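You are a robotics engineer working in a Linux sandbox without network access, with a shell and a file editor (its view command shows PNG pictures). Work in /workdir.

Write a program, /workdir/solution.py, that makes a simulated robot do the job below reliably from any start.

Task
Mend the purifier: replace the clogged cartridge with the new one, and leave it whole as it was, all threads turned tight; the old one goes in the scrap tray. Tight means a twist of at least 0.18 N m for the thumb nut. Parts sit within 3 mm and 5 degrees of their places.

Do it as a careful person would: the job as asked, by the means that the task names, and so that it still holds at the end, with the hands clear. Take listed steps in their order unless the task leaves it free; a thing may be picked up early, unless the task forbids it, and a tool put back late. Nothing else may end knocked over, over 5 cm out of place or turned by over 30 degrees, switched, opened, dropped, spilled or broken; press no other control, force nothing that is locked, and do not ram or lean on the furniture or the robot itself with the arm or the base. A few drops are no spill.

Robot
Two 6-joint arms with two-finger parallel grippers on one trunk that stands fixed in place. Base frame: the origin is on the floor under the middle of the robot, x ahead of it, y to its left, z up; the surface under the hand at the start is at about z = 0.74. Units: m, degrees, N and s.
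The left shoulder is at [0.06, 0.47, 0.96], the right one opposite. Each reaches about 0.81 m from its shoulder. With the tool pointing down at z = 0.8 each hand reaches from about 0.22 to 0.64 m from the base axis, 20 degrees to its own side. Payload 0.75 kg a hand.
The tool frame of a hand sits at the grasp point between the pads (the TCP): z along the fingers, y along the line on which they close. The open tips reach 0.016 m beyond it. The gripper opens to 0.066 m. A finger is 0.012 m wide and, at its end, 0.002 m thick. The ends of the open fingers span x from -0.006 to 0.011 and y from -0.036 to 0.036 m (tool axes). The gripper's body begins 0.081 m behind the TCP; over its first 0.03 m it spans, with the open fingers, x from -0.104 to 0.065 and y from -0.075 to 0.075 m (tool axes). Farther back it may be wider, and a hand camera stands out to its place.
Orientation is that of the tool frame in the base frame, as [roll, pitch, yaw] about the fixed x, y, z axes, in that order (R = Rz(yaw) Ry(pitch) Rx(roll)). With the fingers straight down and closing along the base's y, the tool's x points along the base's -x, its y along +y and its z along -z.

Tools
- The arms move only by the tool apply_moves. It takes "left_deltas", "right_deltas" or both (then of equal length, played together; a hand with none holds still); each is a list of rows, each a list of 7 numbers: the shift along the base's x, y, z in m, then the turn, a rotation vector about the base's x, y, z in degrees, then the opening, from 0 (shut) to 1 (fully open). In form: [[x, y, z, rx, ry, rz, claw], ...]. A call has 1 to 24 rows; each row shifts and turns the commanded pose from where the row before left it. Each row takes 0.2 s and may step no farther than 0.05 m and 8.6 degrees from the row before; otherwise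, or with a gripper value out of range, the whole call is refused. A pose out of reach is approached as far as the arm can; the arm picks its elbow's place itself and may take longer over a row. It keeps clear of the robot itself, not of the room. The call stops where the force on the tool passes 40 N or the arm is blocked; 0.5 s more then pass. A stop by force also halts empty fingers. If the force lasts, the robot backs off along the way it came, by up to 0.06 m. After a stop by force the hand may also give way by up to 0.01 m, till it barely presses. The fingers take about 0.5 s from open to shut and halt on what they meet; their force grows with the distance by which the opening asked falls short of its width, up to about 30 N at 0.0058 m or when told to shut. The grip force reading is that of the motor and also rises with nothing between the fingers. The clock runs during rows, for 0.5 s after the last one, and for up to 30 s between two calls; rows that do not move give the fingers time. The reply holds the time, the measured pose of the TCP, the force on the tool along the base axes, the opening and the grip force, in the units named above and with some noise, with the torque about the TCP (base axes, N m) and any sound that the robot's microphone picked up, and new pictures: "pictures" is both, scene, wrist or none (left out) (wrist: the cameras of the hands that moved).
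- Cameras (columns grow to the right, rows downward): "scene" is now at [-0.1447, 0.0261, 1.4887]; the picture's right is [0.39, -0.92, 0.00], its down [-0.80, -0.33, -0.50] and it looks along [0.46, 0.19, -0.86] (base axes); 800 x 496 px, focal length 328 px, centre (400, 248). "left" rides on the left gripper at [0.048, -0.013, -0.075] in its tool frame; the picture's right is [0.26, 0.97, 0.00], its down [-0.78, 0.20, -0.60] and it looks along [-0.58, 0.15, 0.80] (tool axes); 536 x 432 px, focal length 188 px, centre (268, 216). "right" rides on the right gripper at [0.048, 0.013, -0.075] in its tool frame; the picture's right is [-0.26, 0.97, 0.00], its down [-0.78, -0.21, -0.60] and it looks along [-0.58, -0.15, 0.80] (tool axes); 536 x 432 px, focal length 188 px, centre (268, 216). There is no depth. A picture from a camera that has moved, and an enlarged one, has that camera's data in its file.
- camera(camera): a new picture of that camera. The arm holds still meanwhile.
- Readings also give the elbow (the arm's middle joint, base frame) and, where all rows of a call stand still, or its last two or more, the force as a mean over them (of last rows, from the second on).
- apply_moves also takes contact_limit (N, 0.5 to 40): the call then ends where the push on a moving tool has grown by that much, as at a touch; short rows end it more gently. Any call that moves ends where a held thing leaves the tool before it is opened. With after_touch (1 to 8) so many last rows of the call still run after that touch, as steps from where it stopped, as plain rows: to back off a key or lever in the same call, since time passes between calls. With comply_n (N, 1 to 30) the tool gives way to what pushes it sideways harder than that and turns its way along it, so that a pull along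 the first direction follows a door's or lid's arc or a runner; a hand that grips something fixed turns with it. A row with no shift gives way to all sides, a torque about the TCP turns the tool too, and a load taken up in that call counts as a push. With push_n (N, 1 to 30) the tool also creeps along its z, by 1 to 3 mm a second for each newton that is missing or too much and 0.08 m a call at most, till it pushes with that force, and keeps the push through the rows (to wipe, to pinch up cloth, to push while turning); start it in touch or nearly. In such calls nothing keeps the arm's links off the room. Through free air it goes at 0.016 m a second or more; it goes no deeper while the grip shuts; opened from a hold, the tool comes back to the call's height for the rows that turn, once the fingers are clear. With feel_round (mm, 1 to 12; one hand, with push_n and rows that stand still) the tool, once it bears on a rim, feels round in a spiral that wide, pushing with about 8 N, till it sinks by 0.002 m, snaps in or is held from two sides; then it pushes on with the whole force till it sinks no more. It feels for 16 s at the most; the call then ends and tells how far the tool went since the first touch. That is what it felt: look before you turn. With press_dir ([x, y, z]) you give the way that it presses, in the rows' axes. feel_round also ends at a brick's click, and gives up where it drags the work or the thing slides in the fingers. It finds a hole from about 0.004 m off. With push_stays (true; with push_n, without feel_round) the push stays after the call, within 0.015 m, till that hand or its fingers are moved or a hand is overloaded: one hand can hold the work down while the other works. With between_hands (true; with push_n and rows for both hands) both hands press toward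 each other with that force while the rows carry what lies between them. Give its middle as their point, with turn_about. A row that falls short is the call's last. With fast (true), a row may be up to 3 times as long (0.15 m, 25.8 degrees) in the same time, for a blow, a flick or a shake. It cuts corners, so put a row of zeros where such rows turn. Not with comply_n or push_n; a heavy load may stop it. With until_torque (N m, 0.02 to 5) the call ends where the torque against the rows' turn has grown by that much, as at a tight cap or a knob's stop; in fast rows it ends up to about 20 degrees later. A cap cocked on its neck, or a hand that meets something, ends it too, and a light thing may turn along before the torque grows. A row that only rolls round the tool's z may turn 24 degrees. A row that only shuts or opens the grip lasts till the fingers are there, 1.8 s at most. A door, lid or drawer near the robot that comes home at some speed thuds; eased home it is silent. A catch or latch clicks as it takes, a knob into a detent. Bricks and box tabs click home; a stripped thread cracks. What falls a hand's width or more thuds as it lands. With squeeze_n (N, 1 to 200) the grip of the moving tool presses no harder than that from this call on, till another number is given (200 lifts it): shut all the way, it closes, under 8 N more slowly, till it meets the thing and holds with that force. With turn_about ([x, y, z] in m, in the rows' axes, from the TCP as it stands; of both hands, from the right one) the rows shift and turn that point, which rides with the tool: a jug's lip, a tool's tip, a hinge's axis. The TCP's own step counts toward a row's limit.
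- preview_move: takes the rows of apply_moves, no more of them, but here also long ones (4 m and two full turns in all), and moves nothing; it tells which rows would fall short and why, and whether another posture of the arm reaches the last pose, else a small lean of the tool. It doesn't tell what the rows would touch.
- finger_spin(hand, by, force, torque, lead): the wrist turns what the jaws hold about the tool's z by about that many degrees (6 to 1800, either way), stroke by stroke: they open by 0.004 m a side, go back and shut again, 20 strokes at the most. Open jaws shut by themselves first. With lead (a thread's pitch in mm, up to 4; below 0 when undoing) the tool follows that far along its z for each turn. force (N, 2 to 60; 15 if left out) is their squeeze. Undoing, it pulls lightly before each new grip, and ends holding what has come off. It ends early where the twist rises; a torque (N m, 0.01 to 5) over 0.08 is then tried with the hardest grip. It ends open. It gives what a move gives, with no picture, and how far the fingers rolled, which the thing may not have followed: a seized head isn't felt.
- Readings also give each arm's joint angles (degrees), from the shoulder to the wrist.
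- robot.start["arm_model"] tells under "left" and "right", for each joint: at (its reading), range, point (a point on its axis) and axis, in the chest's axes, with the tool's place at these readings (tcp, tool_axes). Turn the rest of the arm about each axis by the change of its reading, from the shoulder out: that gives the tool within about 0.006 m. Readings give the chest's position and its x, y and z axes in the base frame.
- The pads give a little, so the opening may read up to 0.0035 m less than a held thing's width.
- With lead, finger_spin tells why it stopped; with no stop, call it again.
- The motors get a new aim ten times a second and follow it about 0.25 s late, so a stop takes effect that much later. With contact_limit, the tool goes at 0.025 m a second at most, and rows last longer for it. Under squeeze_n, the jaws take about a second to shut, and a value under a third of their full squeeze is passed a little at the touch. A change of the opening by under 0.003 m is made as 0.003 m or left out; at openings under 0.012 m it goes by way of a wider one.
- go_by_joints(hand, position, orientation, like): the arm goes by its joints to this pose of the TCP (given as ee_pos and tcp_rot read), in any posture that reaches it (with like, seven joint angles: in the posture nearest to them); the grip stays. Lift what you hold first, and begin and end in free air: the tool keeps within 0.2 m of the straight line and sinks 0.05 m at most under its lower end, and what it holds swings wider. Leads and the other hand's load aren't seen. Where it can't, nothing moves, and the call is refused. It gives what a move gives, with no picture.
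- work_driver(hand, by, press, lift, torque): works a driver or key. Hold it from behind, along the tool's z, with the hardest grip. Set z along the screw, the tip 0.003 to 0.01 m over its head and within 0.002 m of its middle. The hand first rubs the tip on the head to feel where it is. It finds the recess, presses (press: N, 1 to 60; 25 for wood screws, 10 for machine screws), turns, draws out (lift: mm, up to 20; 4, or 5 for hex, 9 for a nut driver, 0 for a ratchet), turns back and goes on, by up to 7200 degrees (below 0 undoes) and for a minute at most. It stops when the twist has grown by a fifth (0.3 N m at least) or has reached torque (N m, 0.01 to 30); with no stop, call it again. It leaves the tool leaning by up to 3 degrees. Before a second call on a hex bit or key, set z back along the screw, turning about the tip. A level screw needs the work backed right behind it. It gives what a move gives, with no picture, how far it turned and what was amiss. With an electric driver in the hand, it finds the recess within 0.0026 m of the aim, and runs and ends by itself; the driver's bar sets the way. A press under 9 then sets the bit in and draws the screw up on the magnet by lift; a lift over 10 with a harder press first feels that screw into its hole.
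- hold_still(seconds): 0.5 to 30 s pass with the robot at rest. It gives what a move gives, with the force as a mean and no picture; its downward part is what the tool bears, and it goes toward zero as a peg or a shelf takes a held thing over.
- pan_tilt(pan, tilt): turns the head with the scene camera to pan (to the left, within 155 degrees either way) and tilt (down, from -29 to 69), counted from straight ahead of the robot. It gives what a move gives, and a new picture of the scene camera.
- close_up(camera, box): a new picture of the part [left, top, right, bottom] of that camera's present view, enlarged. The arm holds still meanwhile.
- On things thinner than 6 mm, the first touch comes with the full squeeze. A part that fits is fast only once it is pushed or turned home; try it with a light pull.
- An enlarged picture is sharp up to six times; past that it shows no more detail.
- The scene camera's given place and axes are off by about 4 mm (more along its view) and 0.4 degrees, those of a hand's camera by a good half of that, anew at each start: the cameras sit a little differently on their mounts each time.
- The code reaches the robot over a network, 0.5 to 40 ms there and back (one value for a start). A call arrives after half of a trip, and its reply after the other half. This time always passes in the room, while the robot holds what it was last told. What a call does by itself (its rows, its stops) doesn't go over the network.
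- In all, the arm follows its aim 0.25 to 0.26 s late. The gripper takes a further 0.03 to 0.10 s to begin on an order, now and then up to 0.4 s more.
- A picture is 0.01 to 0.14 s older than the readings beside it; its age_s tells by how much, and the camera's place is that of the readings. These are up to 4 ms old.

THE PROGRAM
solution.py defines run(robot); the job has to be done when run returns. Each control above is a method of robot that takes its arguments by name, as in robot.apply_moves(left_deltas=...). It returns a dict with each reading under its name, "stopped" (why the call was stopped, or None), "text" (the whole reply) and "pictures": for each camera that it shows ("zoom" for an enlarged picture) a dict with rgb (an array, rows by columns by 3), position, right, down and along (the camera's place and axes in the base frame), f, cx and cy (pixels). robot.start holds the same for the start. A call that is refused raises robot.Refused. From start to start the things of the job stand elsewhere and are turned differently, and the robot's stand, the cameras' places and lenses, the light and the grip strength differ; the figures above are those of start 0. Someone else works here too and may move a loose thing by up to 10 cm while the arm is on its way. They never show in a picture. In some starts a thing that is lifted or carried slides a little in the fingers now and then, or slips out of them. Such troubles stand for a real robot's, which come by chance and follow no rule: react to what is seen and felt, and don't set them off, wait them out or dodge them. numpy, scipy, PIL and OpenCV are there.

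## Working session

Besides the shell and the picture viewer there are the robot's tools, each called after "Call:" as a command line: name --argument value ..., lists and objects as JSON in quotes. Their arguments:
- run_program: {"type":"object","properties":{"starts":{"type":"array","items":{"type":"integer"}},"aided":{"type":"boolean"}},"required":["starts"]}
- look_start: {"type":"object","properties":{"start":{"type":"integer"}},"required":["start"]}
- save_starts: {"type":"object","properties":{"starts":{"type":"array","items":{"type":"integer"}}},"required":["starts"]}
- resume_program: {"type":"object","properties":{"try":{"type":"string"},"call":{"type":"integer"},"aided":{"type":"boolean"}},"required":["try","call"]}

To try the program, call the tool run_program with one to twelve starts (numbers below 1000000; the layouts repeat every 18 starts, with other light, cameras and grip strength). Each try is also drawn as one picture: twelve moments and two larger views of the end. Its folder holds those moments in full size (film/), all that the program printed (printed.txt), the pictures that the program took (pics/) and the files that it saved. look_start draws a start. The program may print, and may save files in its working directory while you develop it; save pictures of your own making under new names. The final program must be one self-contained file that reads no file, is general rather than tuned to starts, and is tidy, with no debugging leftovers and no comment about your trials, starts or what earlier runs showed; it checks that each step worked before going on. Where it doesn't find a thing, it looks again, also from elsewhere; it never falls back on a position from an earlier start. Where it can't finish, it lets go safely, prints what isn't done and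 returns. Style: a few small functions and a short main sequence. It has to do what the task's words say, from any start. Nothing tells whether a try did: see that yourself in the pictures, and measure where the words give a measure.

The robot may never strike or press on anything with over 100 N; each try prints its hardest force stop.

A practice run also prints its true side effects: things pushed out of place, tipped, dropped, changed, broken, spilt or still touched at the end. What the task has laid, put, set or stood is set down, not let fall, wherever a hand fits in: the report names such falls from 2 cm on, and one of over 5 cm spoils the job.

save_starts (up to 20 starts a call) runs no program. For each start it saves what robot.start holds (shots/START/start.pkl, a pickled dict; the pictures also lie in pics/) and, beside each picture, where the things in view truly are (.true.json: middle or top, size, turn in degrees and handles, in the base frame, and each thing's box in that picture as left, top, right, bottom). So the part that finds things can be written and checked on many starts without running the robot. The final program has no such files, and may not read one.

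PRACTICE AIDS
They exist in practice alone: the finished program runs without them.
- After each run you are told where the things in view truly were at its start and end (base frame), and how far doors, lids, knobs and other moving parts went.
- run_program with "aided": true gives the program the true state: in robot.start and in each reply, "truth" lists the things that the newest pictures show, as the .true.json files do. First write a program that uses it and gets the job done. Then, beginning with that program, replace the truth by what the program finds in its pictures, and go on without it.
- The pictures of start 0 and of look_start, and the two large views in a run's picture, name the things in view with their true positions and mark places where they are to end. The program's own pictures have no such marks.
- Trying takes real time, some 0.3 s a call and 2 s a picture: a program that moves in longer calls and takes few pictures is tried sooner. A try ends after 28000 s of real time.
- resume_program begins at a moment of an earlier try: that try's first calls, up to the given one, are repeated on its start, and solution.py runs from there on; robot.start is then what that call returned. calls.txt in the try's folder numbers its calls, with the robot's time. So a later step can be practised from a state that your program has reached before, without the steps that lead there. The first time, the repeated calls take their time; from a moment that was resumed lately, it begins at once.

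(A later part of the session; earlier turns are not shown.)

```bash
cd /workdir; ls; wc -l part*.py harness.py; cat part1.py
```

```text
dev
harness.py
mont.py
out.txt
part1.py
part1_v3.py
part1_v4.py
part2.py
part2_v3.py
part2_v4.py
part3.py
part3_v3.py
part3_v4.py
pics
runs
shots
solution.py
start0
tail.py
   267 part1.py
   252 part1_v3.py
   253 part1_v4.py
   311 part2.py
   309 part2_v3.py
   309 part2_v4.py
   712 part3.py
   661 part3_v3.py
   698 part3_v4.py
    81 harness.py
  3853 total
"""Replace the clogged cartridge of a water purifier, guided by the hand cameras."""
import copy
import itertools
from functools import partial

import cv2
import numpy as np
from scipy import ndimage
from scipy.optimize import least_squares
from scipy.spatial import ConvexHull
from scipy.spatial.transform import Rotation

UP = np.array([0.0, 0.0, 1.0])
JOINTS = [0, 1, 3, 4, 5, 6]
FRICTION = np.radians([0.05, 0.74, 0.28, 0.02, 0.11, 0.1])
SAG = np.radians([0.0, -1.0, -0.45, 0.0, -0.05, 0.0])
TOUCH = 6.0
OPEN = 0.066
TABLE = 0.74
ROD = 0.142


class Trouble(Exception):
    """A step did not work."""


def unit(v):
    return v / np.linalg.norm(v, axis=-1, keepdims=True)


def best(options):
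    """The option with the highest first entry."""
    return max(options, key=lambda option: option[0])


def turn(rotvec):
    return Rotation.from_rotvec(rotvec).as_matrix()


def rotvec(R):
    return Rotation.from_matrix(R).as_rotvec()


def align(a, b):
    """The least turn that brings direction a onto direction b."""
    normal = np.cross(a, b)
    return turn(unit(normal + 1e-12) * np.arctan2(np.linalg.norm(normal), a @ b))


def shift(before, after):
    """The row that takes one pose to another."""
    return np.r_[after[0] - before[0], np.degrees(rotvec(after[1] @ before[1].T))]


def tool_axes(heading, lean=0.0):
    """Fingers down, camera behind them as seen along the heading, tips leaning forward."""
    return Rotation.from_euler("yz", [-lean, heading]).as_matrix() @ np.diag([-1.0, 1.0, -1.0])


def camera_axes(picture):
    return turn(rotvec(np.stack([picture["right"], picture["down"], picture["along"]], 1)))


class Arm:
    """One arm, moved in true coordinates: its readings plus calibrated joint offsets."""

    def __init__(self, robot, side):
        self.robot, self.side = robot, side
        self.sign = 1 if side == "left" else -1
        model, chest = robot.start["arm_model"][side], np.array(robot.start["chest position"])
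        self.axes = unit(np.array(model["axis"])[JOINTS])
        self.points = np.array(model["point"])[JOINTS] + chest
        self.home = np.radians(model["at"])[JOINTS]
        self.limits = np.radians(model["range"])[JOINTS]
        self.home_pose = np.array(model["tcp"]) + chest, turn(rotvec(np.array(model["tool_axes"]).T))
        self.points[5], self.axes[5] = self.home_pose[0], -self.sign * self.home_pose[1][:, 2]
        self.offsets, self.claw, self.load = np.zeros(6), 1.0, None
        self.note(robot.start)
        self.aim, self.sag, self.adrift = self.read + SAG, SAG, True
        p, R = self.fk(self.read)[:2]
        picture = robot.start["pictures"][side]
        self.given_eye, self.eye_axes = (picture["position"] - p) @ R, R.T @ camera_axes(picture)
        self.eye = self.given_eye

    def fk(self, q):
        """Tool position, tool axes and Jacobian at these joint angles."""
        R, t, axes, points = np.eye(3), np.zeros(3), [], []
        for axis, point, r in zip(self.axes, self.points, turn(self.axes * (q - self.home)[:, None])):
            axes.append(R @ axis)
            points.append(R @ point + t)
            R, t = R @ r, t + R @ (point - r @ point)
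        p = R @ self.home_pose[0] + t
        return p, R @ self.home_pose[1], np.r_[np.cross(axes, p - np.array(points)).T, np.transpose(axes)]

    def ik(self, p, R, q):
        for _ in range(40):
            here, axes, J = self.fk(q)
            step = np.linalg.solve(J.T @ J + 2e-5 * np.eye(6), J.T @ np.r_[p - here, rotvec(R @ axes.T)])
            q = q + step / max(1.0, np.abs(step).max() / 0.3)
            q[2] = max(q[2], np.radians(6))
            if np.abs(step).max() < 1e-5:
                break
        return q

    def note(self, reply):
        self.reply, self.width = reply, reply[self.side + "_width"]
        self.support, self.torque = reply[self.side + "_wrist_force"][2], reply[self.side + "_moment"][2]
        R = Rotation.from_euler("xyz", reply[self.side + "_tcp_rot"], degrees=True).as_matrix()
        self.read = self.ik(np.array(reply[self.side + "_ee_pos"]), R,
                            np.radians(reply[self.side + "_joint angles"])[JOINTS])

    @property
    def pose(self):
        return self.fk(self.read + self.offsets)[:2]

    def bearing(self, p):
        out = p - self.points[1]
        return np.arctan2(out[1], out[0])

    def spare_reach(self, p, R):
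        """How much farther the wrist could go before the elbow is too straight to steer well."""
        return 0.59 - np.linalg.norm(p - 0.2 * R[..., 2] - self.points[1], axis=-1)

    def solve(self, p, R):
        """Joint angles for this pose, with the wrist unflipped and its roll in range."""
        q = np.array([-self.sign * self.bearing(p - 0.2 * R[:, 2]), 0.3, 1.4, 1.6 * (R[2, 2] > -0.5), 1.4, 0.0])
        axes = self.fk(q)[1]
        q[5] = -self.sign * np.arctan2(R[:, 0] @ axes[:, 1], R[:, 0] @ axes[:, 0])
        q = self.ik(p, R, q)
        q[5] = (q[5] + np.pi) % (2 * np.pi) - np.pi
        return q

    def move(self, p, R, step=0.035, touch=False, **options):
        """Go in a straight line, leading each joint by its friction so that none hangs back."""
        start = q = self.read
        p0, swing = self.pose[0], self.solve(p, R) - self.offsets - start
        axes = [self.fk(start + self.offsets + share * swing)[1] for share in np.linspace(0, 1, 9)]
        turned = 8 * max(np.linalg.norm(rotvec(a @ b.T)) for a, b in zip(axes, axes[1:]))
        count = int(np.ceil(max(np.linalg.norm(p - p0) / step, turned / 0.11, 1)))
        lag, rows, aim = self.aim - self.sag - q, [], self.fk(self.aim)
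        for share in np.arange(1, count + 1) / count:
            axes = self.fk(start + self.offsets + share * swing)[1]
            new = self.ik(p0 + share * (p - p0), axes, q + self.offsets) - self.offsets
            way = np.sign(new - q) * (np.abs(new - q) * count > 6e-4)
            lag = np.where(way == 0, 0.8 * np.clip(lag, -FRICTION, FRICTION), way * FRICTION)
            q, before, aim = new, aim, self.fk(new + lag + self.sag)
            row = shift(before, aim)
            parts = int(max(np.linalg.norm(row[:3]) / 0.049, np.linalg.norm(row[3:]) / 8.5)) + 1
            rows += [[*row / parts, self.claw]] * parts
        self.aim = q + lag + self.sag
        rest = [[0, 0, 0, 0, 0, 0, self.claw]] * (1 + 2 * int(np.abs(swing).max() / count > 0.025))
        if self.play(rows + rest, **options) and not touch:
            self.learn(way * (way * (self.read - start) > 0.002))
        return not self.reply["stopped"]

    def learn(self, way):
        """After a move through free air, put down to sag whatever friction does not explain."""
        seen = self.aim - self.sag - self.read
        if self.support < TOUCH and not self.adrift:
            self.sag = self.sag + 0.5 * (seen - np.where(way == 0, np.clip(seen, -FRICTION, FRICTION), way * FRICTION))

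    def anchor(self):
        """The motors' aim wanders, and a stop loses it: give them a new one where the arm stands."""
        p, R = self.fk(self.read + SAG)[:2]
        self.note(self.robot.go_by_joints(
            hand=self.side, position=p.tolist(), like=self.reply[self.side + "_joint angles"],
            orientation=Rotation.from_matrix(R).as_euler("xyz", degrees=True).tolist()))
        self.aim, self.sag, self.adrift = self.ik(p, R, self.read), SAG, False

    def trim(self, goal, point, level=False):
        """Bring this point of the tool over the goal, or also to its level, with the joints that have the least play."""
        for count in range(8):
            p, R, J = self.fk(self.read + self.offsets)
            error = goal - p - R @ point
            rising = level and abs(error[2]) > 0.0012
            if not rising and (count > 2 or np.linalg.norm(error[:2]) < 0.0006):
                break
            levers = (J[:3].T + np.cross(J[3:].T, R @ point)) * np.outer([1, 0, rising, 0, 1, 0], [1, 1, rising])
            change, start = error @ np.linalg.pinv(levers), self.read
            way = np.sign(change) * (np.abs(change) * np.linalg.norm(levers, axis=1) > 0.00025)
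            before = self.fk(self.aim)
            self.aim = np.where(way == 0, self.aim, start + change + way * FRICTION + self.sag)
            self.play([[*shift(before, self.fk(self.aim)), self.claw], [0] * 6 + [self.claw]])
            self.learn(way * (way * (self.read - start) > 0))

    @property
    def twist(self):
        """The wrist's roll in degrees, anticlockwise as seen from behind the hand."""
        return self.sign * np.degrees(self.read[5])

    def roll(self, degrees, step=23.0, **options):
        """Turn the last joint alone."""
        count = int(abs(degrees) / step) + 1
        row = [0, 0, 0, *(-self.fk(self.aim)[1][:, 2] * degrees / count), self.claw]
        self.aim = self.aim + np.radians([0, 0, 0, 0, 0, self.sign * degrees])
        return self.play([row] * count, **options)

    def play(self, rows, **options):
        """Run these rows; false if they were stopped."""
        for first in range(0, len(rows), 24):
            some = np.array(rows[first:first + 24], float).tolist()
            self.note(self.robot.apply_moves(**{self.side + "_deltas": some}, **options))
            if self.reply["stopped"] or "out of reach" in self.reply["text"]:
                self.aim, self.adrift = self.read + self.sag, True
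            if self.lost_load:
                raise Trouble(f"the {self.load.name} slipped out of the fingers")
            if self.reply["stopped"]:
                return False
        return True

    @property
    def lost_load(self):
        return self.load is not None and self.width < self.load.width - 0.006

    def grip(self, width):
        self.claw = float(np.clip(width / OPEN, 0, 1))
        self.play([[0, 0, 0, 0, 0, 0, self.claw]], squeeze_n=200)

    def release(self, width):
        """Stop pressing, then open the fingers."""
        self.move(*self.pose, touch=True)
        self.grip(width)

    def look(self, at=None, around=0.0):
        """A picture of the hand camera, enlarged on these points and what is around them if there are any."""
        if at is None:
            return View(self, self.robot.camera(camera=self.side)["pictures"][self.side])
        whole = self.robot.start["pictures"][self.side]
        p, R = self.pose
        seen = (np.atleast_2d(at) - p - R @ self.eye) @ R @ self.eye_axes
        scale = whole["f"] / np.maximum(seen[:, 2:], 0.02)
        uv = seen[:, :2] * scale + [whole["cx"], whole["cy"]]
        low, high = (uv - around * scale).min(0), (uv + around * scale).max(0)
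        size = np.array(whole["rgb"].shape[1::-1])
        half = size / 2 * np.clip(1.25 * ((high - low) / size).max(), 0.25, 0.8)
        middle = np.clip((low + high) / 2, half, size - half)
        box = np.r_[middle - half, middle + half].round().astype(int).tolist()
        return View(self, self.robot.close_up(camera=self.side, box=box)["pictures"]["zoom"])

    def travel(self, p, R):
        """Rise above all that stands on the table, go across and come down to this pose."""
        here, axes = self.pose
        height = TABLE + 0.165 + (max(self.load.in_hand[0][2], 0.018) if self.load else 0.018)
        if np.linalg.norm((p - here)[:2]) > 0.015:
            if here[2] < height - 0.005:
                self.go(self.within_reach(np.r_[here[:2], height], axes), axes)
            self.anchor()
            if p[2] < height - 0.005:
                self.go(self.within_reach(np.r_[p[:2], height], R), R)
        self.go(p, R)
        if self.adrift:
            self.anchor()

    def within_reach(self, p, R):
        inward = unit((self.points[1] - p) * [1, 1, 0])
        while self.spare_reach(p, R) < 0:
            p = p + 0.002 * inward
        return p

    def go(self, p, R, **options):
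        if not self.move(p, R, **options):
            raise Trouble(f"the {self.side} arm was stopped: {self.reply['stopped']}")

    def withdraw(self):
        rest = np.array([0.28, 0.34 * self.sign, 1.06])
        if self.adrift or np.linalg.norm(self.pose[0] - rest) > 0.03:
            self.travel(rest, tool_axes(0))
```

```bash
cd /workdir; cat part2.py
```

```text
class View:
    """A hand camera's picture, with the camera's calibrated place."""

    def __init__(self, arm, picture):
        self.arm, self.rgb, self.width = arm, picture["rgb"], arm.width
        self.f, self.centre = picture["f"], np.array([picture["cx"], picture["cy"]]) - 0.5
        R = camera_axes(picture) @ arm.eye_axes.T
        self.read = arm.read = arm.ik(picture["position"] - R @ arm.given_eye, R, arm.read)
        self.place()
        self.find_edges()

    def find_edges(self):
        self.log = np.log(cv2.GaussianBlur(self.rgb.astype(np.float32), (0, 0), 1.0) + 15)
        self.slopes = [cv2.Sobel(self.log, -1, *order) / 8 for order in ((1, 0), (0, 1))]

    def coarse(self, X, size):
        """This view, shrunk so that a pixel spans at least this size at X."""
        shrink, view = min((X - self.eye) @ self.axes[:, 2] / self.f / size, 1.0), copy.copy(self)
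        view.rgb = cv2.resize(self.rgb, None, fx=max(shrink, 0.05), fy=max(shrink, 0.05), interpolation=cv2.INTER_AREA)
        view.f, view.centre = self.f * shrink, (self.centre + 0.5) * shrink - 0.5
        view.find_edges()
        return view

    def place(self):
        self.tcp, self.tool = self.arm.fk(self.read + self.arm.offsets)[:2]
        self.eye, self.axes = self.tcp + self.tool @ self.arm.eye, self.tool @ self.arm.eye_axes

    def pixel(self, X):
        seen = (X - self.eye) @ self.axes
        return seen[..., :2] / np.maximum(seen[..., 2:], 1e-3) * self.f + self.centre

    def sample(self, image, uv):
        uv = uv.astype(np.float32)
        return cv2.remap(image, uv[..., 0], uv[..., 1], cv2.INTER_LINEAR)

    def edge(self, uv, normal):
        """Colour change across an edge, for rows of pixels with one normal to a row."""
        gx, gy = (self.sample(slope, uv) for slope in self.slopes)
        return np.linalg.norm(gx * normal[:, None, :1] + gy * normal[:, None, 1:], axis=-1)

    def shows(self, X):
        """Which points lie in the picture and not behind a finger."""
        uv = self.pixel(X)
        shown = np.all((uv > 3) & (uv < np.array(self.rgb.shape[1::-1]) - 4), axis=-1)
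        for side in (1, -1):
            start, end = (((P - self.tcp) @ self.tool) * [1, side, 1] - [0, self.width / 2, 0] for P in (X, self.eye))
            a, b = (P @ FINGER_PLANES[:, :3].T + FINGER_PLANES[:, 3] - 0.0008 for P in (start, end))
            share = a / (a - b + 1e-12)
            enter = np.where(a > b, share, 0).max(-1).clip(0)
            leave = np.where(a < b, share, 1).min(-1)
            shown &= enter >= leave
        return shown


FINGER = np.array([(8.7, 0, 16), (-1, 0, 16), (8.7, 2.6, 16), (-1, 2.6, 16), (-26, 6, -50), (-26, 30, -50),
                   (22, 6, -45), (22, 29, -45), (33, 6, -55), (33, 30, -55), (-26, 6, -74), (22, 6, -72),
                   (-26, 34, -74), (22, 34, -72)]) / 1000
FINGER_PLANES = ConvexHull(FINGER).equations


class Shape:
    """A round thing: solid cylinders (radius, foot, top) and the rims (radius, height) that show as edges."""

    def __init__(self, solids, rims, sides=()):
        self.solids, self.rims, self.sides = (
            np.reshape(rows, (-1, size)) / 1000 for rows, size in ((solids, 3), (rims, 2), (sides, 3)))

    def under(self, other, height):
        """This shape with another one set on it at that height."""
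        return Shape(*(1000 * np.r_[mine, its + height * (np.arange(its.shape[1]) > 0)] for mine, its in
                       ((self.solids, other.solids), (self.rims, other.rims), (self.sides, other.sides))))

    def hides(self, P, eye):
        d = eye - P
        hidden = np.zeros(len(P), bool)
        for radius, foot, top in self.solids:
            t0, t1 = np.sort([(foot + 2e-4 - P[:, 2]) / d[:, 2], (top - 2e-4 - P[:, 2]) / d[:, 2]], 0).clip(0, 1)
            t = np.clip(-(P * d)[:, :2].sum(1) / (d * d)[:, :2].sum(1), t0, t1)
            hidden |= (t1 > t0) & (np.linalg.norm((P + t[:, None] * d)[:, :2], axis=1) < radius - 2e-4)
        return hidden

    def outline(self, eye):
        """Points and directions of the edges that show from this eye, in the thing's own axes."""
        P, T = [], []
        for radius, height in self.rims:
            a = np.linspace(0, 2 * np.pi, int(24 + radius * 2500), endpoint=False)
            P.append(np.c_[radius * np.cos(a), radius * np.sin(a), 0 * a + height])
            T.append(np.c_[-np.sin(a), np.cos(a), 0 * a])
        for radius, foot, top in self.sides:
            z = np.arange(foot + 0.001, top, 0.003)
            for a in np.arctan2(eye[1], eye[0]) + np.array([1, -1]) * np.arccos(min(1, radius / np.hypot(*eye[:2]))):
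                P.append(np.c_[0 * z + radius * np.cos(a), 0 * z + radius * np.sin(a), z])
                T.append(np.tile(UP, (len(z), 1)))
        P, T = np.concatenate(P), np.concatenate(T)
        keep = ~self.hides(P, eye)
        return P[keep], T[keep]


def trace(view, shape, p, R, cover=None):
    """The shape's visible edge points at this pose, their pixels and their normals in the picture."""
    P, T = shape.outline((view.eye - p) @ R)
    X, T = P @ R.T + p, T @ R.T
    keep = view.shows(X)
    if cover:
        keep &= ~cover[0].hides((X - cover[1]) @ cover[2], (view.eye - cover[1]) @ cover[2])
    return with_normals(view, X[keep], T[keep])


def with_normals(view, X, T):
    uv = view.pixel(X)
    along = unit(view.pixel(X + 1e-4 * T) - uv + 1e-12)
    return X, uv, np.c_[-along[:, 1], along[:, 0]]


def best_shifts(view, X, normal, plane, reach):
    """Scores and shifts along the two axes of this plane that lay these edge points best on real edges."""
    pixels = reach * view.f / ((X.mean(0) - view.eye) @ view.axes[:, 2])
    steps = np.linspace(-reach, reach, 2 * int(min(abs(pixels), 20)) + 3)
    shifts = np.stack(np.meshgrid(steps, steps), -1).reshape(-1, 2) @ plane.T
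    strength = view.edge(view.pixel(X[::2, None] + shifts), normal[::2])
    score = (strength / (strength + 0.04)).mean(0).reshape(len(steps), -1)
    score = (score * (score == ndimage.maximum_filter(score, 5))).ravel()
    return [(score[peak], shifts[peak]) for peak in np.argsort(-score)[:3]]


def edge_offsets(view, uv, normal, spread):
    """How far the nearest real edge lies from each point, and how much to trust it."""
    steps = np.arange(-2.5 * spread - 1, 2.5 * spread + 1.1, 0.5)
    strength = view.edge(uv[:, None] + steps[:, None] * normal[:, None], normal)
    a, b, c = strength[:, :-2], strength[:, 1:-1], strength[:, 2:]
    peak = (b > a) & (b >= c)
    offset = np.where(peak, steps[1:-1] + 0.25 * (a - c) / np.minimum(a - 2 * b + c, -1e-9), 0)
    weight = peak * b ** 2 / (b ** 2 + 0.03 ** 2) * np.exp(-0.5 * (offset / spread) ** 2)
    weight /= np.maximum(weight.sum(1, keepdims=True), 1)
    return (weight * offset).sum(1) / (weight.sum(1) + 1e-9), weight.sum(1)


def refine(view, shape, pose, guess, slack, spreads, cover=None):
    """Pull a pose onto the picture's edges; slack is how far its place and tilt may be from the guess."""
    p, R = pose
    for spread in spreads:
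        X, uv, normal = trace(view, shape, p, R, cover)
        if len(X) < 20:
            return 0.0, *guess
        offset, weight = edge_offsets(view, uv, normal, spread)
        moves = list(np.eye(3)) + [np.cross(axis, X - p) for axis in R.T[:2]]
        J = np.stack([((view.pixel(X + 1e-5 * move) - uv) * normal).sum(1) / 1e-5 for move in moves], 1)
        gone = np.r_[p - guess[0], (rotvec(R @ guess[1].T) @ R)[:2]]
        A = J.T * weight / spread ** 2 * min(1, 60 / len(X))
        step = np.linalg.solve(A @ J + np.diag(slack ** -2.0), A @ offset - gone / slack ** 2)
        p, R = p + step[:3], turn(R[:, :2] @ step[3:]) @ R
    return weight.mean(), p, R


def spaced(extent, gap):
    """Evenly spaced values from minus to plus this extent, or just zero if it is small against the gap."""
    count = round(extent / gap)
    return np.arange(-count, count + 1) * extent / max(count, 1)


def fit(view, shape, p, R=np.eye(3), reach=0.01, depth=0.003, tilt=0.001, cover=None):
    """Quality, foot point and axes of a shape that stands within reach of this pose and about at its level."""
    frame = np.eye(3) if view.tool[2, 2] < -0.7 else view.tool
    radius, height = shape.rims.mean(0)
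    middle, level = p + R[:, 2] * height, frame[:, 2]
    coarse, fine = view.coarse(middle, max(0.001, reach / 30)), view.coarse(middle, 0.00025)
    slack, drop = np.r_[0.03 + (depth - 0.03) * np.abs(level), tilt * np.ones(2)], (middle - view.eye) @ level
    starts, fits = [(1.0, p, R)], []
    for zoom, *leans in itertools.product(1 + spaced(depth / abs(drop), 0.0018 / radius),
                                          *(spaced(extent, 0.002 / height) for extent in slack[3:])):
        axes = turn(R[:, :2] @ leans) @ R
        foot = view.eye + (middle - view.eye) * zoom - axes[:, 2] * height
        X, _, normal = trace(coarse, shape, foot, axes, cover)
        if len(X) >= 20:
            starts += [(score, foot + way, axes) for score, way in best_shifts(coarse, X, normal, frame[:, :2], reach)]
    for _, *start in sorted(starts, key=lambda start: -start[0])[:5 + len(starts) // 8]:
        start = refine(coarse, shape, start, (p, R), slack, (2, 2, 1.5, 1, 1, 0.7), cover)[1:]
        fits.append(refine(fine, shape, start, (p, R), slack, (3, 2, 1.5, 1, 1), cover))
    return best([(0.0, p, R)] + fits)


def fit_fingers(view, eye):
    """Quality and place of the camera on the hand that lays the open fingertips' outlines on the picture."""
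    lines = [((8.7, 0, 16), (-9.6, 0, 0)), ((-0.9, 0, 16), (-7.8, 2.1, -22)), ((8.7, 2.6, 16), (4.5, 9.3, -22))]
    share = np.linspace(0.08, 0.92, 14)[:, None]
    P = np.concatenate([((a + share * d) / 1000 + [0, view.width / 2, 0]) * [1, s, 1] for s in (1, -1) for a, d in lines])
    T = np.repeat([unit(np.multiply(d, [1, s, 1])) for s in (1, -1) for _, d in lines], len(share), 0)
    for spread in (0, 8, 6, 4, 3, 2, 1.5, 1):
        X, uv, normal = with_normals(view, (P - eye) @ view.tool.T + view.eye, T @ view.tool.T)
        if spread:
            offset, weight = edge_offsets(view, uv, normal, spread)
            weight = weight * view.edge((uv + offset[:, None] * normal)[:, None], normal)[:, 0].clip(0, 0.1) * 10
        else:
            way = best_shifts(view, X, normal, view.axes[:, :2], 0.009)[0][1]
            offset, weight = ((view.pixel(X + way) - uv) * normal).sum(1), np.ones(len(X))
        J = np.stack([((view.pixel(X - 1e-5 * axis) - uv) * normal).sum(1) / 1e-5 for axis in view.tool.T], 1)
        eye = eye + np.linalg.solve(J.T * weight @ J + np.eye(3) * 1e5, J.T * weight @ offset)
    return weight.mean(), eye


def calibrate_camera(arm):
    """Find where the camera sits on the hand, with another ground behind the fingers if need be."""
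    for p in (arm.pose[0], np.array([0.3, 0.2 * arm.sign, 1.06])):
        arm.travel(p, tool_axes(0))
        view = arm.look(p - 0.008 * UP, 0.033)
        quality, arm.eye = best(fit_fingers(view, arm.given_eye + arm.eye_axes[:, 2] * depth)
                                for depth in np.linspace(-0.009, 0.009, 7))
        if quality > 0.65:
            return
    raise Trouble(f"the {arm.side} camera does not show the fingertips clearly")


def calibrate_joints(arm, sights):
    """Find the joint offsets under which all these sights show one upright purifier on the table."""
    seen = [(view.read, (p + 0.13 * R[:, 2] - view.tcp) @ view.tool, R[:, 2] @ view.tool) for view, p, R in sights]

    def misfit(x):
        errors = [x[:6] / np.radians([1.0, 1.0, 1.0, 3.0, 3.0, 2.0]), [(x[8] - TABLE) / 0.003]]
        for read, top, axis in seen:
            p, R = arm.fk(read + x[:6])[:2]
            errors += [(p + R @ top - x[6:] - 0.13 * UP) / 0.0004, (R @ axis)[:2] / 0.002]
        return np.concatenate(errors)

    x = least_squares(misfit, np.r_[arm.offsets, sights[0][1]], loss="soft_l1", x_scale=0.01).x
    arm.offsets = x[:6]
    for view, _, _ in sights:
        view.place()
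    return x[6:]


CLOSED = [(62, 0, 18.3), (58.3, 0, 22), (29, 22, 130.5), (27.5, 130, 132), (14, 137, 147)]
FOOT = Shape(CLOSED, [(62, 18.3), (58.3, 22)])
HEAD = Shape(CLOSED, [(29, 122), (29, 130.5), (4.1, 147)], [(29, 122, 130.5)])
WHOLE = FOOT.under(HEAD, 0)
ARC = np.linspace(0, np.pi, 17)
SPOUT = np.r_[[(14.5, 46, z) for z in range(30, 105, 10)],
              np.c_[43.5 - 29 * np.cos(ARC), 46 + 0 * ARC, 111 + 26.5 * np.sin(ARC)]] / 1000


def fit_whole(view, near):
    """The closed purifier as seen through a camera whose tilt is not known yet."""
    foot, axes = fit(view, FOOT, near, reach=0.06, depth=0.02, tilt=0.05)[1:]
    head = fit(view, HEAD, foot, axes, reach=0.015, depth=0.01)[1] + 0.13 * axes[:, 2]
    pose = foot, align(UP, head - foot)
    return refine(view, WHOLE, pose, pose, np.array([0.02, 0.02, 0.02, 0.1, 0.1]), (5, 4, 3, 3, 2, 2, 1.5, 1, 1, 1))


def find_spout(views, foot):
    """The spout's path from the purifier's foot: the turn at which edges run along it rather than across."""
    def score(path):
        X, T, total = path + foot, unit(np.gradient(path, axis=0)), 0.0
        for view in views:
            keep = view.shows(X) & ~WHOLE.hides(path, view.eye - foot)
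            if keep.any():
                _, uv, normal = with_normals(view, X[keep], T[keep])
                half = 0.004 * view.f / ((X[keep] - view.eye) @ view.axes[:, 2:])
                band = uv[:, None] + normal[:, None] * (half * np.linspace(-1, 1, 13))[..., None]
                along = (view.edge(band, normal) - view.edge(band, normal[:, ::-1] * [1, -1])).mean(1)
                total += (along / (np.abs(along) + 0.05)).sum()
        return total

    return max((SPOUT @ turn(UP * yaw).T for yaw in np.radians(np.arange(0, 360, 3))), key=score)


CELL = 0.005
GRID = np.stack(np.meshgrid(np.arange(0.15, 0.7, CELL), np.arange(-0.6, 0.6, CELL), [TABLE], indexing="ij"), -1)[:, :, 0]


def from_above(view, height=0.0):
    """Which cells show at this height, and how much redder, bluer and lighter than the table they are."""
    X = GRID + UP * height
    shown = view.shows(X)
    red, green, blue = np.moveaxis(view.sample(view.log, view.pixel(X)), -1, 0)
    tint = np.stack([red - green, blue - green, green])
    if not shown.any():
        return shown, *tint
    wood = shown & (tint[1] <= np.percentile(tint[1][shown], 45))
    return shown, *(tint - np.median(tint[:, wood], axis=1)[:, None, None])


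def blur(values, shown, size):
    total, weight = (ndimage.gaussian_filter(1.0 * field, size / CELL) for field in (values * shown, shown))
    return total / (weight + 1e-3)


def patches(view, radius, height):
    """Points of the table over which something of about this size stands out, the clearest first."""
    shown, red, blue, light = from_above(view, height)
    odd = ((np.abs(blue) > 0.14) | (light < -0.7)) & (red < 0.25)
    score = (blur(odd, shown, 0.5 * radius) - blur(odd, shown, 1.5 * radius)) * shown
    peaks = (score == ndimage.maximum_filter(score, 7)) & (score > 0.2)
    return GRID[peaks][np.argsort(-score[peaks])]


def room_on_table(views):
    """For each cell, how far the bare table reaches around it."""
    bare = np.zeros(GRID.shape[:2], bool)
    for view in views:
        shown, red, blue, light = from_above(view)
        bare |= shown & (blur(red, shown, 0.005) < 0.05) & (np.abs(blur(blue, shown, 0.004)) < 0.12) & (light > -0.6)
    return ndimage.distance_transform_edt(np.pad(ndimage.binary_opening(bare), 1))[1:-1, 1:-1] * CELL


def tray_middle(view):
    """The middle of the red tray's floor, and how much of the tray shows around it."""
    shown, red, _, _ = from_above(view, 0.02)
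    inside = ndimage.distance_transform_edt(ndimage.binary_closing(shown & (red > 0.25))) * CELL
    cell = np.unravel_index(ndimage.gaussian_filter(inside, 2).argmax(), inside.shape)
    return GRID[cell] + UP * 0.004, inside[cell]
```

```bash
cd /workdir; sed -n 1,380p part3.py
```

```text
BASE = Shape(CLOSED[:2] + [(35, 22, 30), (4, 30, 142)], 1000 * FOOT.rims)
NUT = Shape([(8.5, 0, 5), (13.5, 5, 15)], [(13.7, 14), (12.9, 15), (4.25, 15), (13.7, 4.5)], [(13.9, 5, 14)])
HOUSING = Shape([(29, 0, 108.5), (27.5, 108, 110)], [(29, 100), (29, 108.5), (27.5, 110), (4.75, 110), (29, 0)],
                [(29, 0, 108.5)])
LID = Shape(1000 * HOUSING.solids, [(29, 100), (29, 108.5), (27.5, 110)], [(29, 100, 108.5)])
BLOCK = Shape([(20, 0, 22)], [(20, 22), (20, 0), (4.75, 20.5), (6.4, 22)], [(20, 0, 22)])
RING = Shape([(17, 0, 8)], [(17, 8), (17, 0), (5.8, 8)])
CARTRIDGE = Shape([(20, 0, 6), (19, 6, 54), (20, 54, 60)],
                  [(20, 60), (20, 54), (20, 6), (20, 0), (6.4, 60), (6.4, 0)], [(19.5, 6, 54)])
LOOKOUTS = [(0.31, 0.10, 0.0), (0.36, 0.22, 0.2), (0.33, 0.34, 0.0), (0.40, 0.40, 0.1), (0.28, 0.22, -0.1)]
TRUNK = (0.0, 0.0, 0.215, 0.87)
MEETING = np.array([0.31, 0.0, 1.03])
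NUDGES = [0.0007 * np.sqrt(k) * np.array([np.cos(2.4 * k), np.sin(2.4 * k), 0]) for k in range(16)]
SEEN = 0.42
FOUND = 0.6
STROKE = 158
PULL = 7.0
TIGHT = 0.3
LEAD = 0.00125 * 2 * STROKE / 360


class Part:
    """A part: its height on the purifier, the height at which the pads take it, and where it is now."""

    def __init__(self, name, shape, seat, hold, pad_x=0.003):
        self.name, self.shape, self.seat, self.hold = name, shape, seat, hold
        self.radius, _, self.height = shape.solids.max(0)
        self.width, self.opening = 2 * self.radius, min(2 * self.radius + 0.016, OPEN)
        self.pad = np.array([pad_x, 0.0, 0.010])
        self.foot, self.axes, self.spot = None, np.eye(3), None
        self.in_hand, self.lean, self.lift = None, 0.0, 0.0

    @property
    def middle(self):
        return self.foot + self.axes[:, 2] * self.height / 2

    @property
    def lying(self):
        return abs(self.axes[2, 2]) < 0.5

    def tcp(self, R):
        return self.foot + self.axes[:, 2] * self.hold - R @ self.pad

    def flip(self):
        self.foot, self.axes = self.foot + self.axes[:, 2] * self.height, self.axes * [1, -1, -1]

    def ride(self, arm):
        """Take the pose that the hand gives it."""
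        p, R = arm.pose
        self.foot, self.axes = p + R @ self.in_hand[0], R @ self.in_hand[1]

    @property
    def across(self):
        return abs(self.in_hand[1][2, 2]) < 0.5

    def sit_in(self, arm):
        p, R = arm.pose
        self.in_hand = (self.foot - p) @ R, R.T @ self.axes


class Bench:
    """What is known of the table and the things on it."""

    def __init__(self, robot):
        self.robot, self.arms = robot, [Arm(robot, "left"), Arm(robot, "right")]
        self.body = Part("purifier", FOOT, 0.0, 0.0)
        self.nut = Part("thumb nut", NUT, 0.132, 0.0125, pad_x=0.0015)
        self.housing = Part("housing with its lid", HOUSING, 0.022, 0.084)
        self.block = Part("carbon block", BLOCK, 0.098, 0.0115)
        self.ring = Part("centring ring", RING, 0.090, 0.0085)
        self.old = Part("clogged cartridge", CARTRIDGE, 0.030, 0.045)
        self.new = Part("new cartridge", CARTRIDGE, 0.030, 0.045)
        self.stack = [self.old, self.ring, self.block, self.housing, self.nut]
        self.loose = []
        self.worker = self.spout = self.room = self.tray = None
        self.lean = 0.0

    def nearest_arm(self, p):
        return min(self.arms, key=lambda arm: np.linalg.norm(p - arm.points[1]))

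    def other(self, arm):
        return self.arms[arm is self.arms[0]]

    def holder(self, part):
        return next((arm for arm in self.arms if arm.load is part), None)

    def place_stack(self):
        for part in self.stack:
            part.foot, part.axes = self.body.foot + UP * (part.seat + part.lift), np.eye(3)

    def shape(self):
        """The purifier with the parts that are on it now; those that have play on the rod only hide its edges."""
        shape = BASE
        for part in self.stack:
            solid = Shape([1000 * np.array([part.radius, 0, part.height + 0.01 * (part is self.nut)])], [])
            shape = shape.under(HOUSING if part is self.housing else solid, part.seat)
        return shape

    def obstacles(self):
        """Upright cylinders as x, y, radius and top."""
        rows = [TRUNK] + [(*self.body.foot[:2], radius, TABLE + top) for radius, _, top in self.shape().solids]
        rows += [(x, y, 0.008, z + 0.005) for x, y, z in self.spout[8::2] + self.body.foot]
        rows += [(*part.middle[:2], part.radius + 0.015 * part.lying, part.foot[2] + part.height) for part in self.loose]
        return np.array(rows)


def hand_points(opening):
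    """Points on the fingers and on the underside of the gripper's body, in tool axes."""
    finger = np.concatenate([np.linspace(FINGER[a], FINGER[b], 7) for a, b in ((2, 9), (3, 5), (0, 8), (1, 4), (5, 9))])
    finger = finger + [0, opening / 2, 0]
    x, y = np.meshgrid(np.linspace(-0.104, 0.065, 11), np.linspace(-0.075, 0.075, 10))
    return np.r_[finger, finger * [1, -1, 1], np.c_[x.ravel(), y.ravel(), np.full(x.size, -0.078)]]


def posture(bench, arm, part, point, lean, rise=0.06, headings=None):
    """The margin and the tool axes of the best way to bring the pads to this point and lift them from it."""
    if headings is None:
        headings = arm.bearing(point) + np.radians(np.arange(-135, 136, 15))
    R = np.array([tool_axes(heading, lean) for heading in headings])
    p = point - R @ part.pad
    things = bench.obstacles()
    things = things[np.linalg.norm(things[:, :2] - point[:2], axis=1) > 0.02]
    X = (hand_points(part.opening) @ R.transpose(0, 2, 1) + p[:, None])[:, :, None]
    clear = np.maximum(np.linalg.norm(X[..., :2] - things[:, :2], axis=-1) - things[:, 2], X[..., 2] - things[:, 3])
    spare = np.minimum(arm.spare_reach(p, R), arm.spare_reach(p + UP * rise, R))
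    awkward = np.abs((headings - arm.bearing(point) + np.pi) % (2 * np.pi) - np.pi)
    margin = np.minimum(clear.min((1, 2)), spare + 0.01).clip(max=0.025) - 0.003 * awkward - (awkward > 2.6)
    return margin.max(), R[margin.argmax()]


def rod_posture(bench, part, lean):
    point = bench.body.foot + UP * (part.seat + part.hold)
    return posture(bench, bench.worker, part, point, lean, ROD + 0.01 - part.seat)


def free_spot(bench, arm, part, lean, booked=()):
    """The place on the bare table where this hand has the most room for this part."""
    choice = (-1.0, None)
    others = [(other, other.middle) for other in bench.loose] + [(other, other.spot) for other in booked]
    for spot, room in zip(GRID[::2, ::2].reshape(-1, 3), bench.room[::2, ::2].ravel()):
        margins = [0.025, room - part.radius - 0.015, spot[0] - 0.225, 0.25 * (0.60 - spot[0]),
                   np.linalg.norm(spot - arm.points[1]) - 0.31]
        for other, place in others:
            gap = 0.055 if {part, other} == {bench.housing, bench.block} else 0.02
            margins.append(np.linalg.norm((spot - place)[:2]) - part.radius - other.radius - gap)
        penalty = 0.02 * np.linalg.norm(spot - arm.points[1])
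        if min(margins) - penalty > max(choice[0], -0.03):
            margin = min(*margins, posture(bench, arm, part, spot + UP * part.hold, lean, 0.165)[0])
            choice = best([choice, (margin - penalty, spot)])
    if choice[0] < -0.025:
        raise Trouble(f"there is no room for the {part.name}")
    return choice[1]


def wide_views(bench, arm, near=None, count=len(LOOKOUTS)):
    """Pictures of the table from one place after another, the first from over this point."""
    poses = [(np.array([x, y * arm.sign, 1.06]), tool_axes(0, lean)) for x, y, lean in LOOKOUTS[:count]]
    if near is not None:
        R = tool_axes(arm.bearing(near))
        poses.insert(0, (arm.within_reach(np.r_[near[:2], 1.05] + 0.02 * R[:, 0], R), R))
    for p, R in poses:
        arm.travel(p, R)
        yield arm.look()


def lies(bench, part, point):
    """The poses in which a part may rest over this point of the table, each with the slack of its level and tilt."""
    yield point + UP * 0.006, np.eye(3), *((0.02, 0.05) if part is bench.body else (0.008, 0.003))
    if part is bench.ring:
        yield point + UP * bench.block.height, np.eye(3), 0.005, 0.003
    if part.shape is CARTRIDGE:
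        for heading in np.radians(np.arange(0, 180, 30)):
            axis = np.array([np.cos(heading), np.sin(heading), 0])
            foot = point + UP * part.radius - axis * part.height / 2
            yield foot, np.c_[UP, np.cross(axis, UP), axis], 0.005, (0.2, 0.003)


def examine(bench, view, part, point):
    """Quality, foot and axes of each way that the part may rest there; a fit that is much hidden counts less."""
    cover = None if part is bench.body else (bench.shape(), bench.body.foot, np.eye(3))
    for p, R, depth, tilt in lies(bench, part, point):
        quality, p, R = fit(view, part.shape, p, R, 0.025, depth, tilt, cover)
        shown = len(trace(view, part.shape, p, R, cover)[0]) / len(part.shape.outline((view.eye - p) @ R)[0])
        yield quality * min(1.0, shown / 0.7), p, R


def find(bench, part):
    """Search the table for a part, with one hand's camera and then the other's."""
    first = bench.arms[0] if part.foot is None else bench.nearest_arm(part.foot)
    known = [other for other in [bench.body] + bench.loose if other is not part and other.foot is not None
             and {part, other} != {bench.ring, bench.block}]
    for arm in (first, bench.other(first)):
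        bench.other(arm).withdraw()
        for view in wide_views(bench, arm, part.foot):
            points = [point for point in patches(view, part.radius, min(part.height / 2, 0.03))
                      if all(np.linalg.norm((point - other.middle)[:2]) > other.radius + 0.01 for other in known)]
            for point in points[:4]:
                quality, foot, axes = best(examine(bench, arm.look(point + UP * 0.03, part.radius + 0.04), part, point))
                if quality > FOUND:
                    part.foot, part.axes = foot, axes
                    return
    raise Trouble(f"the {part.name} is nowhere to be seen")


def find_tray(bench):
    for arm in bench.arms[::-1]:
        for view in wide_views(bench, arm, bench.tray):
            middle, inside = tray_middle(view)
            if inside > 0.045:
                bench.tray = middle
                return arm.withdraw()
        arm.withdraw()
    raise Trouble("the scrap tray is nowhere to be seen")


def calibrate(bench, arm):
    """Look at the closed purifier from four sides and fit the arm's joint offsets to what shows."""
    foot, views = bench.body.foot, []
    bench.other(arm).withdraw()
    for back, side, height in ((0.07, 0.0, 0.27), (0.04, 0.6, 0.22), (0.04, -0.6, 0.22), (0.03, 0.0, 0.2)):
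        R = tool_axes(arm.bearing(foot) + side)
        p = arm.within_reach(foot + UP * height + (back + 0.02) * R[:, 0], R)
        arm.travel(p, R)
        arm.play([[0, 0, 0, 0, 0, 0, arm.claw]])
        views.append(arm.look([foot + UP * 0.02, foot + UP * 0.13], 0.07))
        sights = [(view, *fit_whole(view, foot)) for view in views]
        sights = [(view, p, R) for view, quality, p, R in sights if quality > FOUND]
        if sights:
            foot = calibrate_joints(arm, sights)
        for view in views:
            view.place()
    if len(sights) < 2:
        raise Trouble("the purifier does not show clearly")
    return foot, views


def reconcile(arms, feet):
    """Turn each arm's reckoning about its first joint till both put the purifier at the same place."""
    levers = np.array([np.cross(arm.axes[0], foot - arm.points[0]) for arm, foot in zip(arms, feet)])
    turns = np.linalg.solve(levers[:, :2].T * [1, -1], (feet[1] - feet[0])[:2])
    for arm, angle in zip(arms, turns):
        arm.offsets[0] += angle
    return feet[1] + levers[1] * turns[1]


def survey(bench):
    """Calibrate both arms on the purifier, then find the free table, the tray and the new cartridge."""
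    for arm in sorted(bench.arms, key=lambda arm: -arm.sign * arm.pose[0][1]):
        arm.withdraw()
    for arm in bench.arms:
        calibrate_camera(arm)
    find(bench, bench.body)
    bench.worker = bench.nearest_arm(bench.body.foot)
    arms = bench.other(bench.worker), bench.worker
    feet, views = zip(*(calibrate(bench, arm) for arm in arms))
    bench.spout = find_spout(views[1], feet[1])
    bench.body.foot = reconcile(arms, feet)
    leans = np.radians([0, 6, 12, 18, 24])
    bench.lean = max(leans, key=lambda lean: min(rod_posture(bench, bench.housing, lean)[0], 0.012) - 0.001 * lean)
    bench.room = room_on_table(list(wide_views(bench, bench.worker, count=3)))
    bench.worker.withdraw()
    find_tray(bench)
    find(bench, bench.new)
    bench.loose = [bench.new]


def see_purifier(bench, reach=0.008):
    """Correct the purifier's place at the height of the rod's tip; it slides easily."""
    arm, body, cover = bench.worker, bench.body, None
    if arm.load:
        arm.load.ride(arm)
        cover = arm.load.shape, arm.load.foot, arm.load.axes
    view = arm.look([body.foot + UP * 0.02, body.foot + UP * 0.08], 0.06)
    quality, foot, axes = fit(view, bench.shape(), body.foot, reach=reach, depth=0.002, tilt=0.004, cover=cover)
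    if quality < SEEN:
        raise Trouble("the purifier is not where it was")
    body.foot = foot + (axes[:, 2] - UP) * 0.13
    bench.place_stack()


def see(arm, part, reach, depth=0.003, tilt=0.003, least=SEEN, shape=None):
    """Correct a part's pose from a new picture; false if it is not there."""
    view = arm.look([part.foot, part.foot + part.axes[:, 2] * part.height], part.radius + reach)
    quality, foot, axes = fit(view, shape or part.shape, part.foot, part.axes, reach, depth, tilt)
    if quality > least:
        part.foot, part.axes = foot, axes
    return quality > least


def see_held(arm):
    """Measure how the load sits between the fingers; it may have slid."""
    part = arm.load
    part.ride(arm)
    if see(arm, part, 0.006, 0.004, 0.03 if part.height > 0.04 else 0.005) or see(arm, part, 0.012, 0.012, 0.12, FOUND):
        part.sit_in(arm)


def shut_on(arm, part):
    """Shut the fingers and make sure by their gap that they hold this part."""
    if arm.support > TOUCH:
        raise Trouble(f"the fingers bear on something before they have the {part.name}")
    arm.grip(0)
    if not -0.0045 < arm.width - part.width < 0.002:
        raise Trouble(f"the fingers missed the {part.name}")


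def take(bench, arm, part):
    shut_on(arm, part)
    part.sit_in(arm)
    part.in_hand[0][1] = -part.in_hand[1][1, 2] * part.hold
    arm.load = part
    for group in (bench.stack, bench.loose):
        if part in group:
            group.remove(part)


def let_go(arm):
    part, arm.load = arm.load, None
    part.ride(arm)
    arm.release(part.opening)


def grasp_posture(bench, arm, part):
    if part in bench.stack:
        part.lean = bench.lean
        return rod_posture(bench, part, part.lean)[1]
    if not part.lying:
        part.lean = bench.lean * (arm is bench.worker and part is not bench.nut)
        return posture(bench, arm, part, part.foot + UP * part.hold, part.lean)[1]
    part.lean, axis = 0.0, part.axes[:, 2]
    heading = np.arctan2(axis[1], axis[0])
    R = posture(bench, arm, part, part.middle, 0.0, headings=heading + np.array([0, np.pi]))[1]
    if R[:, 0] @ axis > 0:
        part.flip()
    return R


def pick(bench, arm, part):
    """Come down on a part, looking at it on the way, take it and lift it clear."""
    on_rod = part in bench.stack
    bench.place_stack()
    bench.other(arm).withdraw()
    arm.grip(part.opening)
    for back, reach in ((0.10, 0.025), (0.032, 0.006)):
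        R = grasp_posture(bench, arm, part)
        arm.travel(arm.within_reach(part.tcp(R) - back * R[:, 2], R), R)
        if on_rod:
            see_purifier(bench, reach)
        elif not see(arm, part, reach, tilt=(0.1, 0.003) if part.lying else 0.003):
            raise Trouble(f"the {part.name} is not where it was")
    R = grasp_posture(bench, arm, part) if part.lying else R
    for back in (0.016, 0.004, 0.0):
        arm.go(part.tcp(R) - back * R[:, 2], R, step=0.006)
    arm.trim(part.tcp(R), np.zeros(3), level=True)
    take(bench, arm, part)
    rise = ROD + 0.01 - part.seat if on_rod else 0.03
    arm.go(arm.pose[0] + UP * rise, R, step=0.008, touch=True)


def hand_over(bench, giver):
    """Pass a cartridge to the other hand, which takes it by the free end."""
    part, taker = giver.load, bench.other(giver)
    toward = np.array([0.0, giver.sign, 0.0])
    taker.withdraw()
    taker.grip(OPEN)
    sideways = [tool_axes(-arm.sign * np.pi / 2, np.pi / 2) @ turn(UP * arm.sign * roll)
                for arm, roll in ((giver, -np.pi / 2), (taker, np.pi))]
    R = tool_axes(giver.sign * np.pi / 2) if part.across else sideways[0]
    R = align(R @ part.in_hand[1][:, 2], toward) @ R
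    giver.travel(MEETING - toward * part.height / 2 - R @ part.in_hand[0], R)
    part.ride(giver)
    part.flip()
    for back, reach, depth in ((0.11, 0.04, 0.03), (0.06, 0.008, 0.005), (0.032, 0.005, 0.003)):
        R = align(sideways[1][:, 2], -part.axes[:, 2]) @ sideways[1]
        taker.go(part.tcp(R) - back * R[:, 2], R)
        if not see(taker, part, reach, depth, 0.05):
            raise Trouble(f"the {taker.side} hand does not see the {part.name} that it is to take")
    for back in (0.016, 0.0):
```

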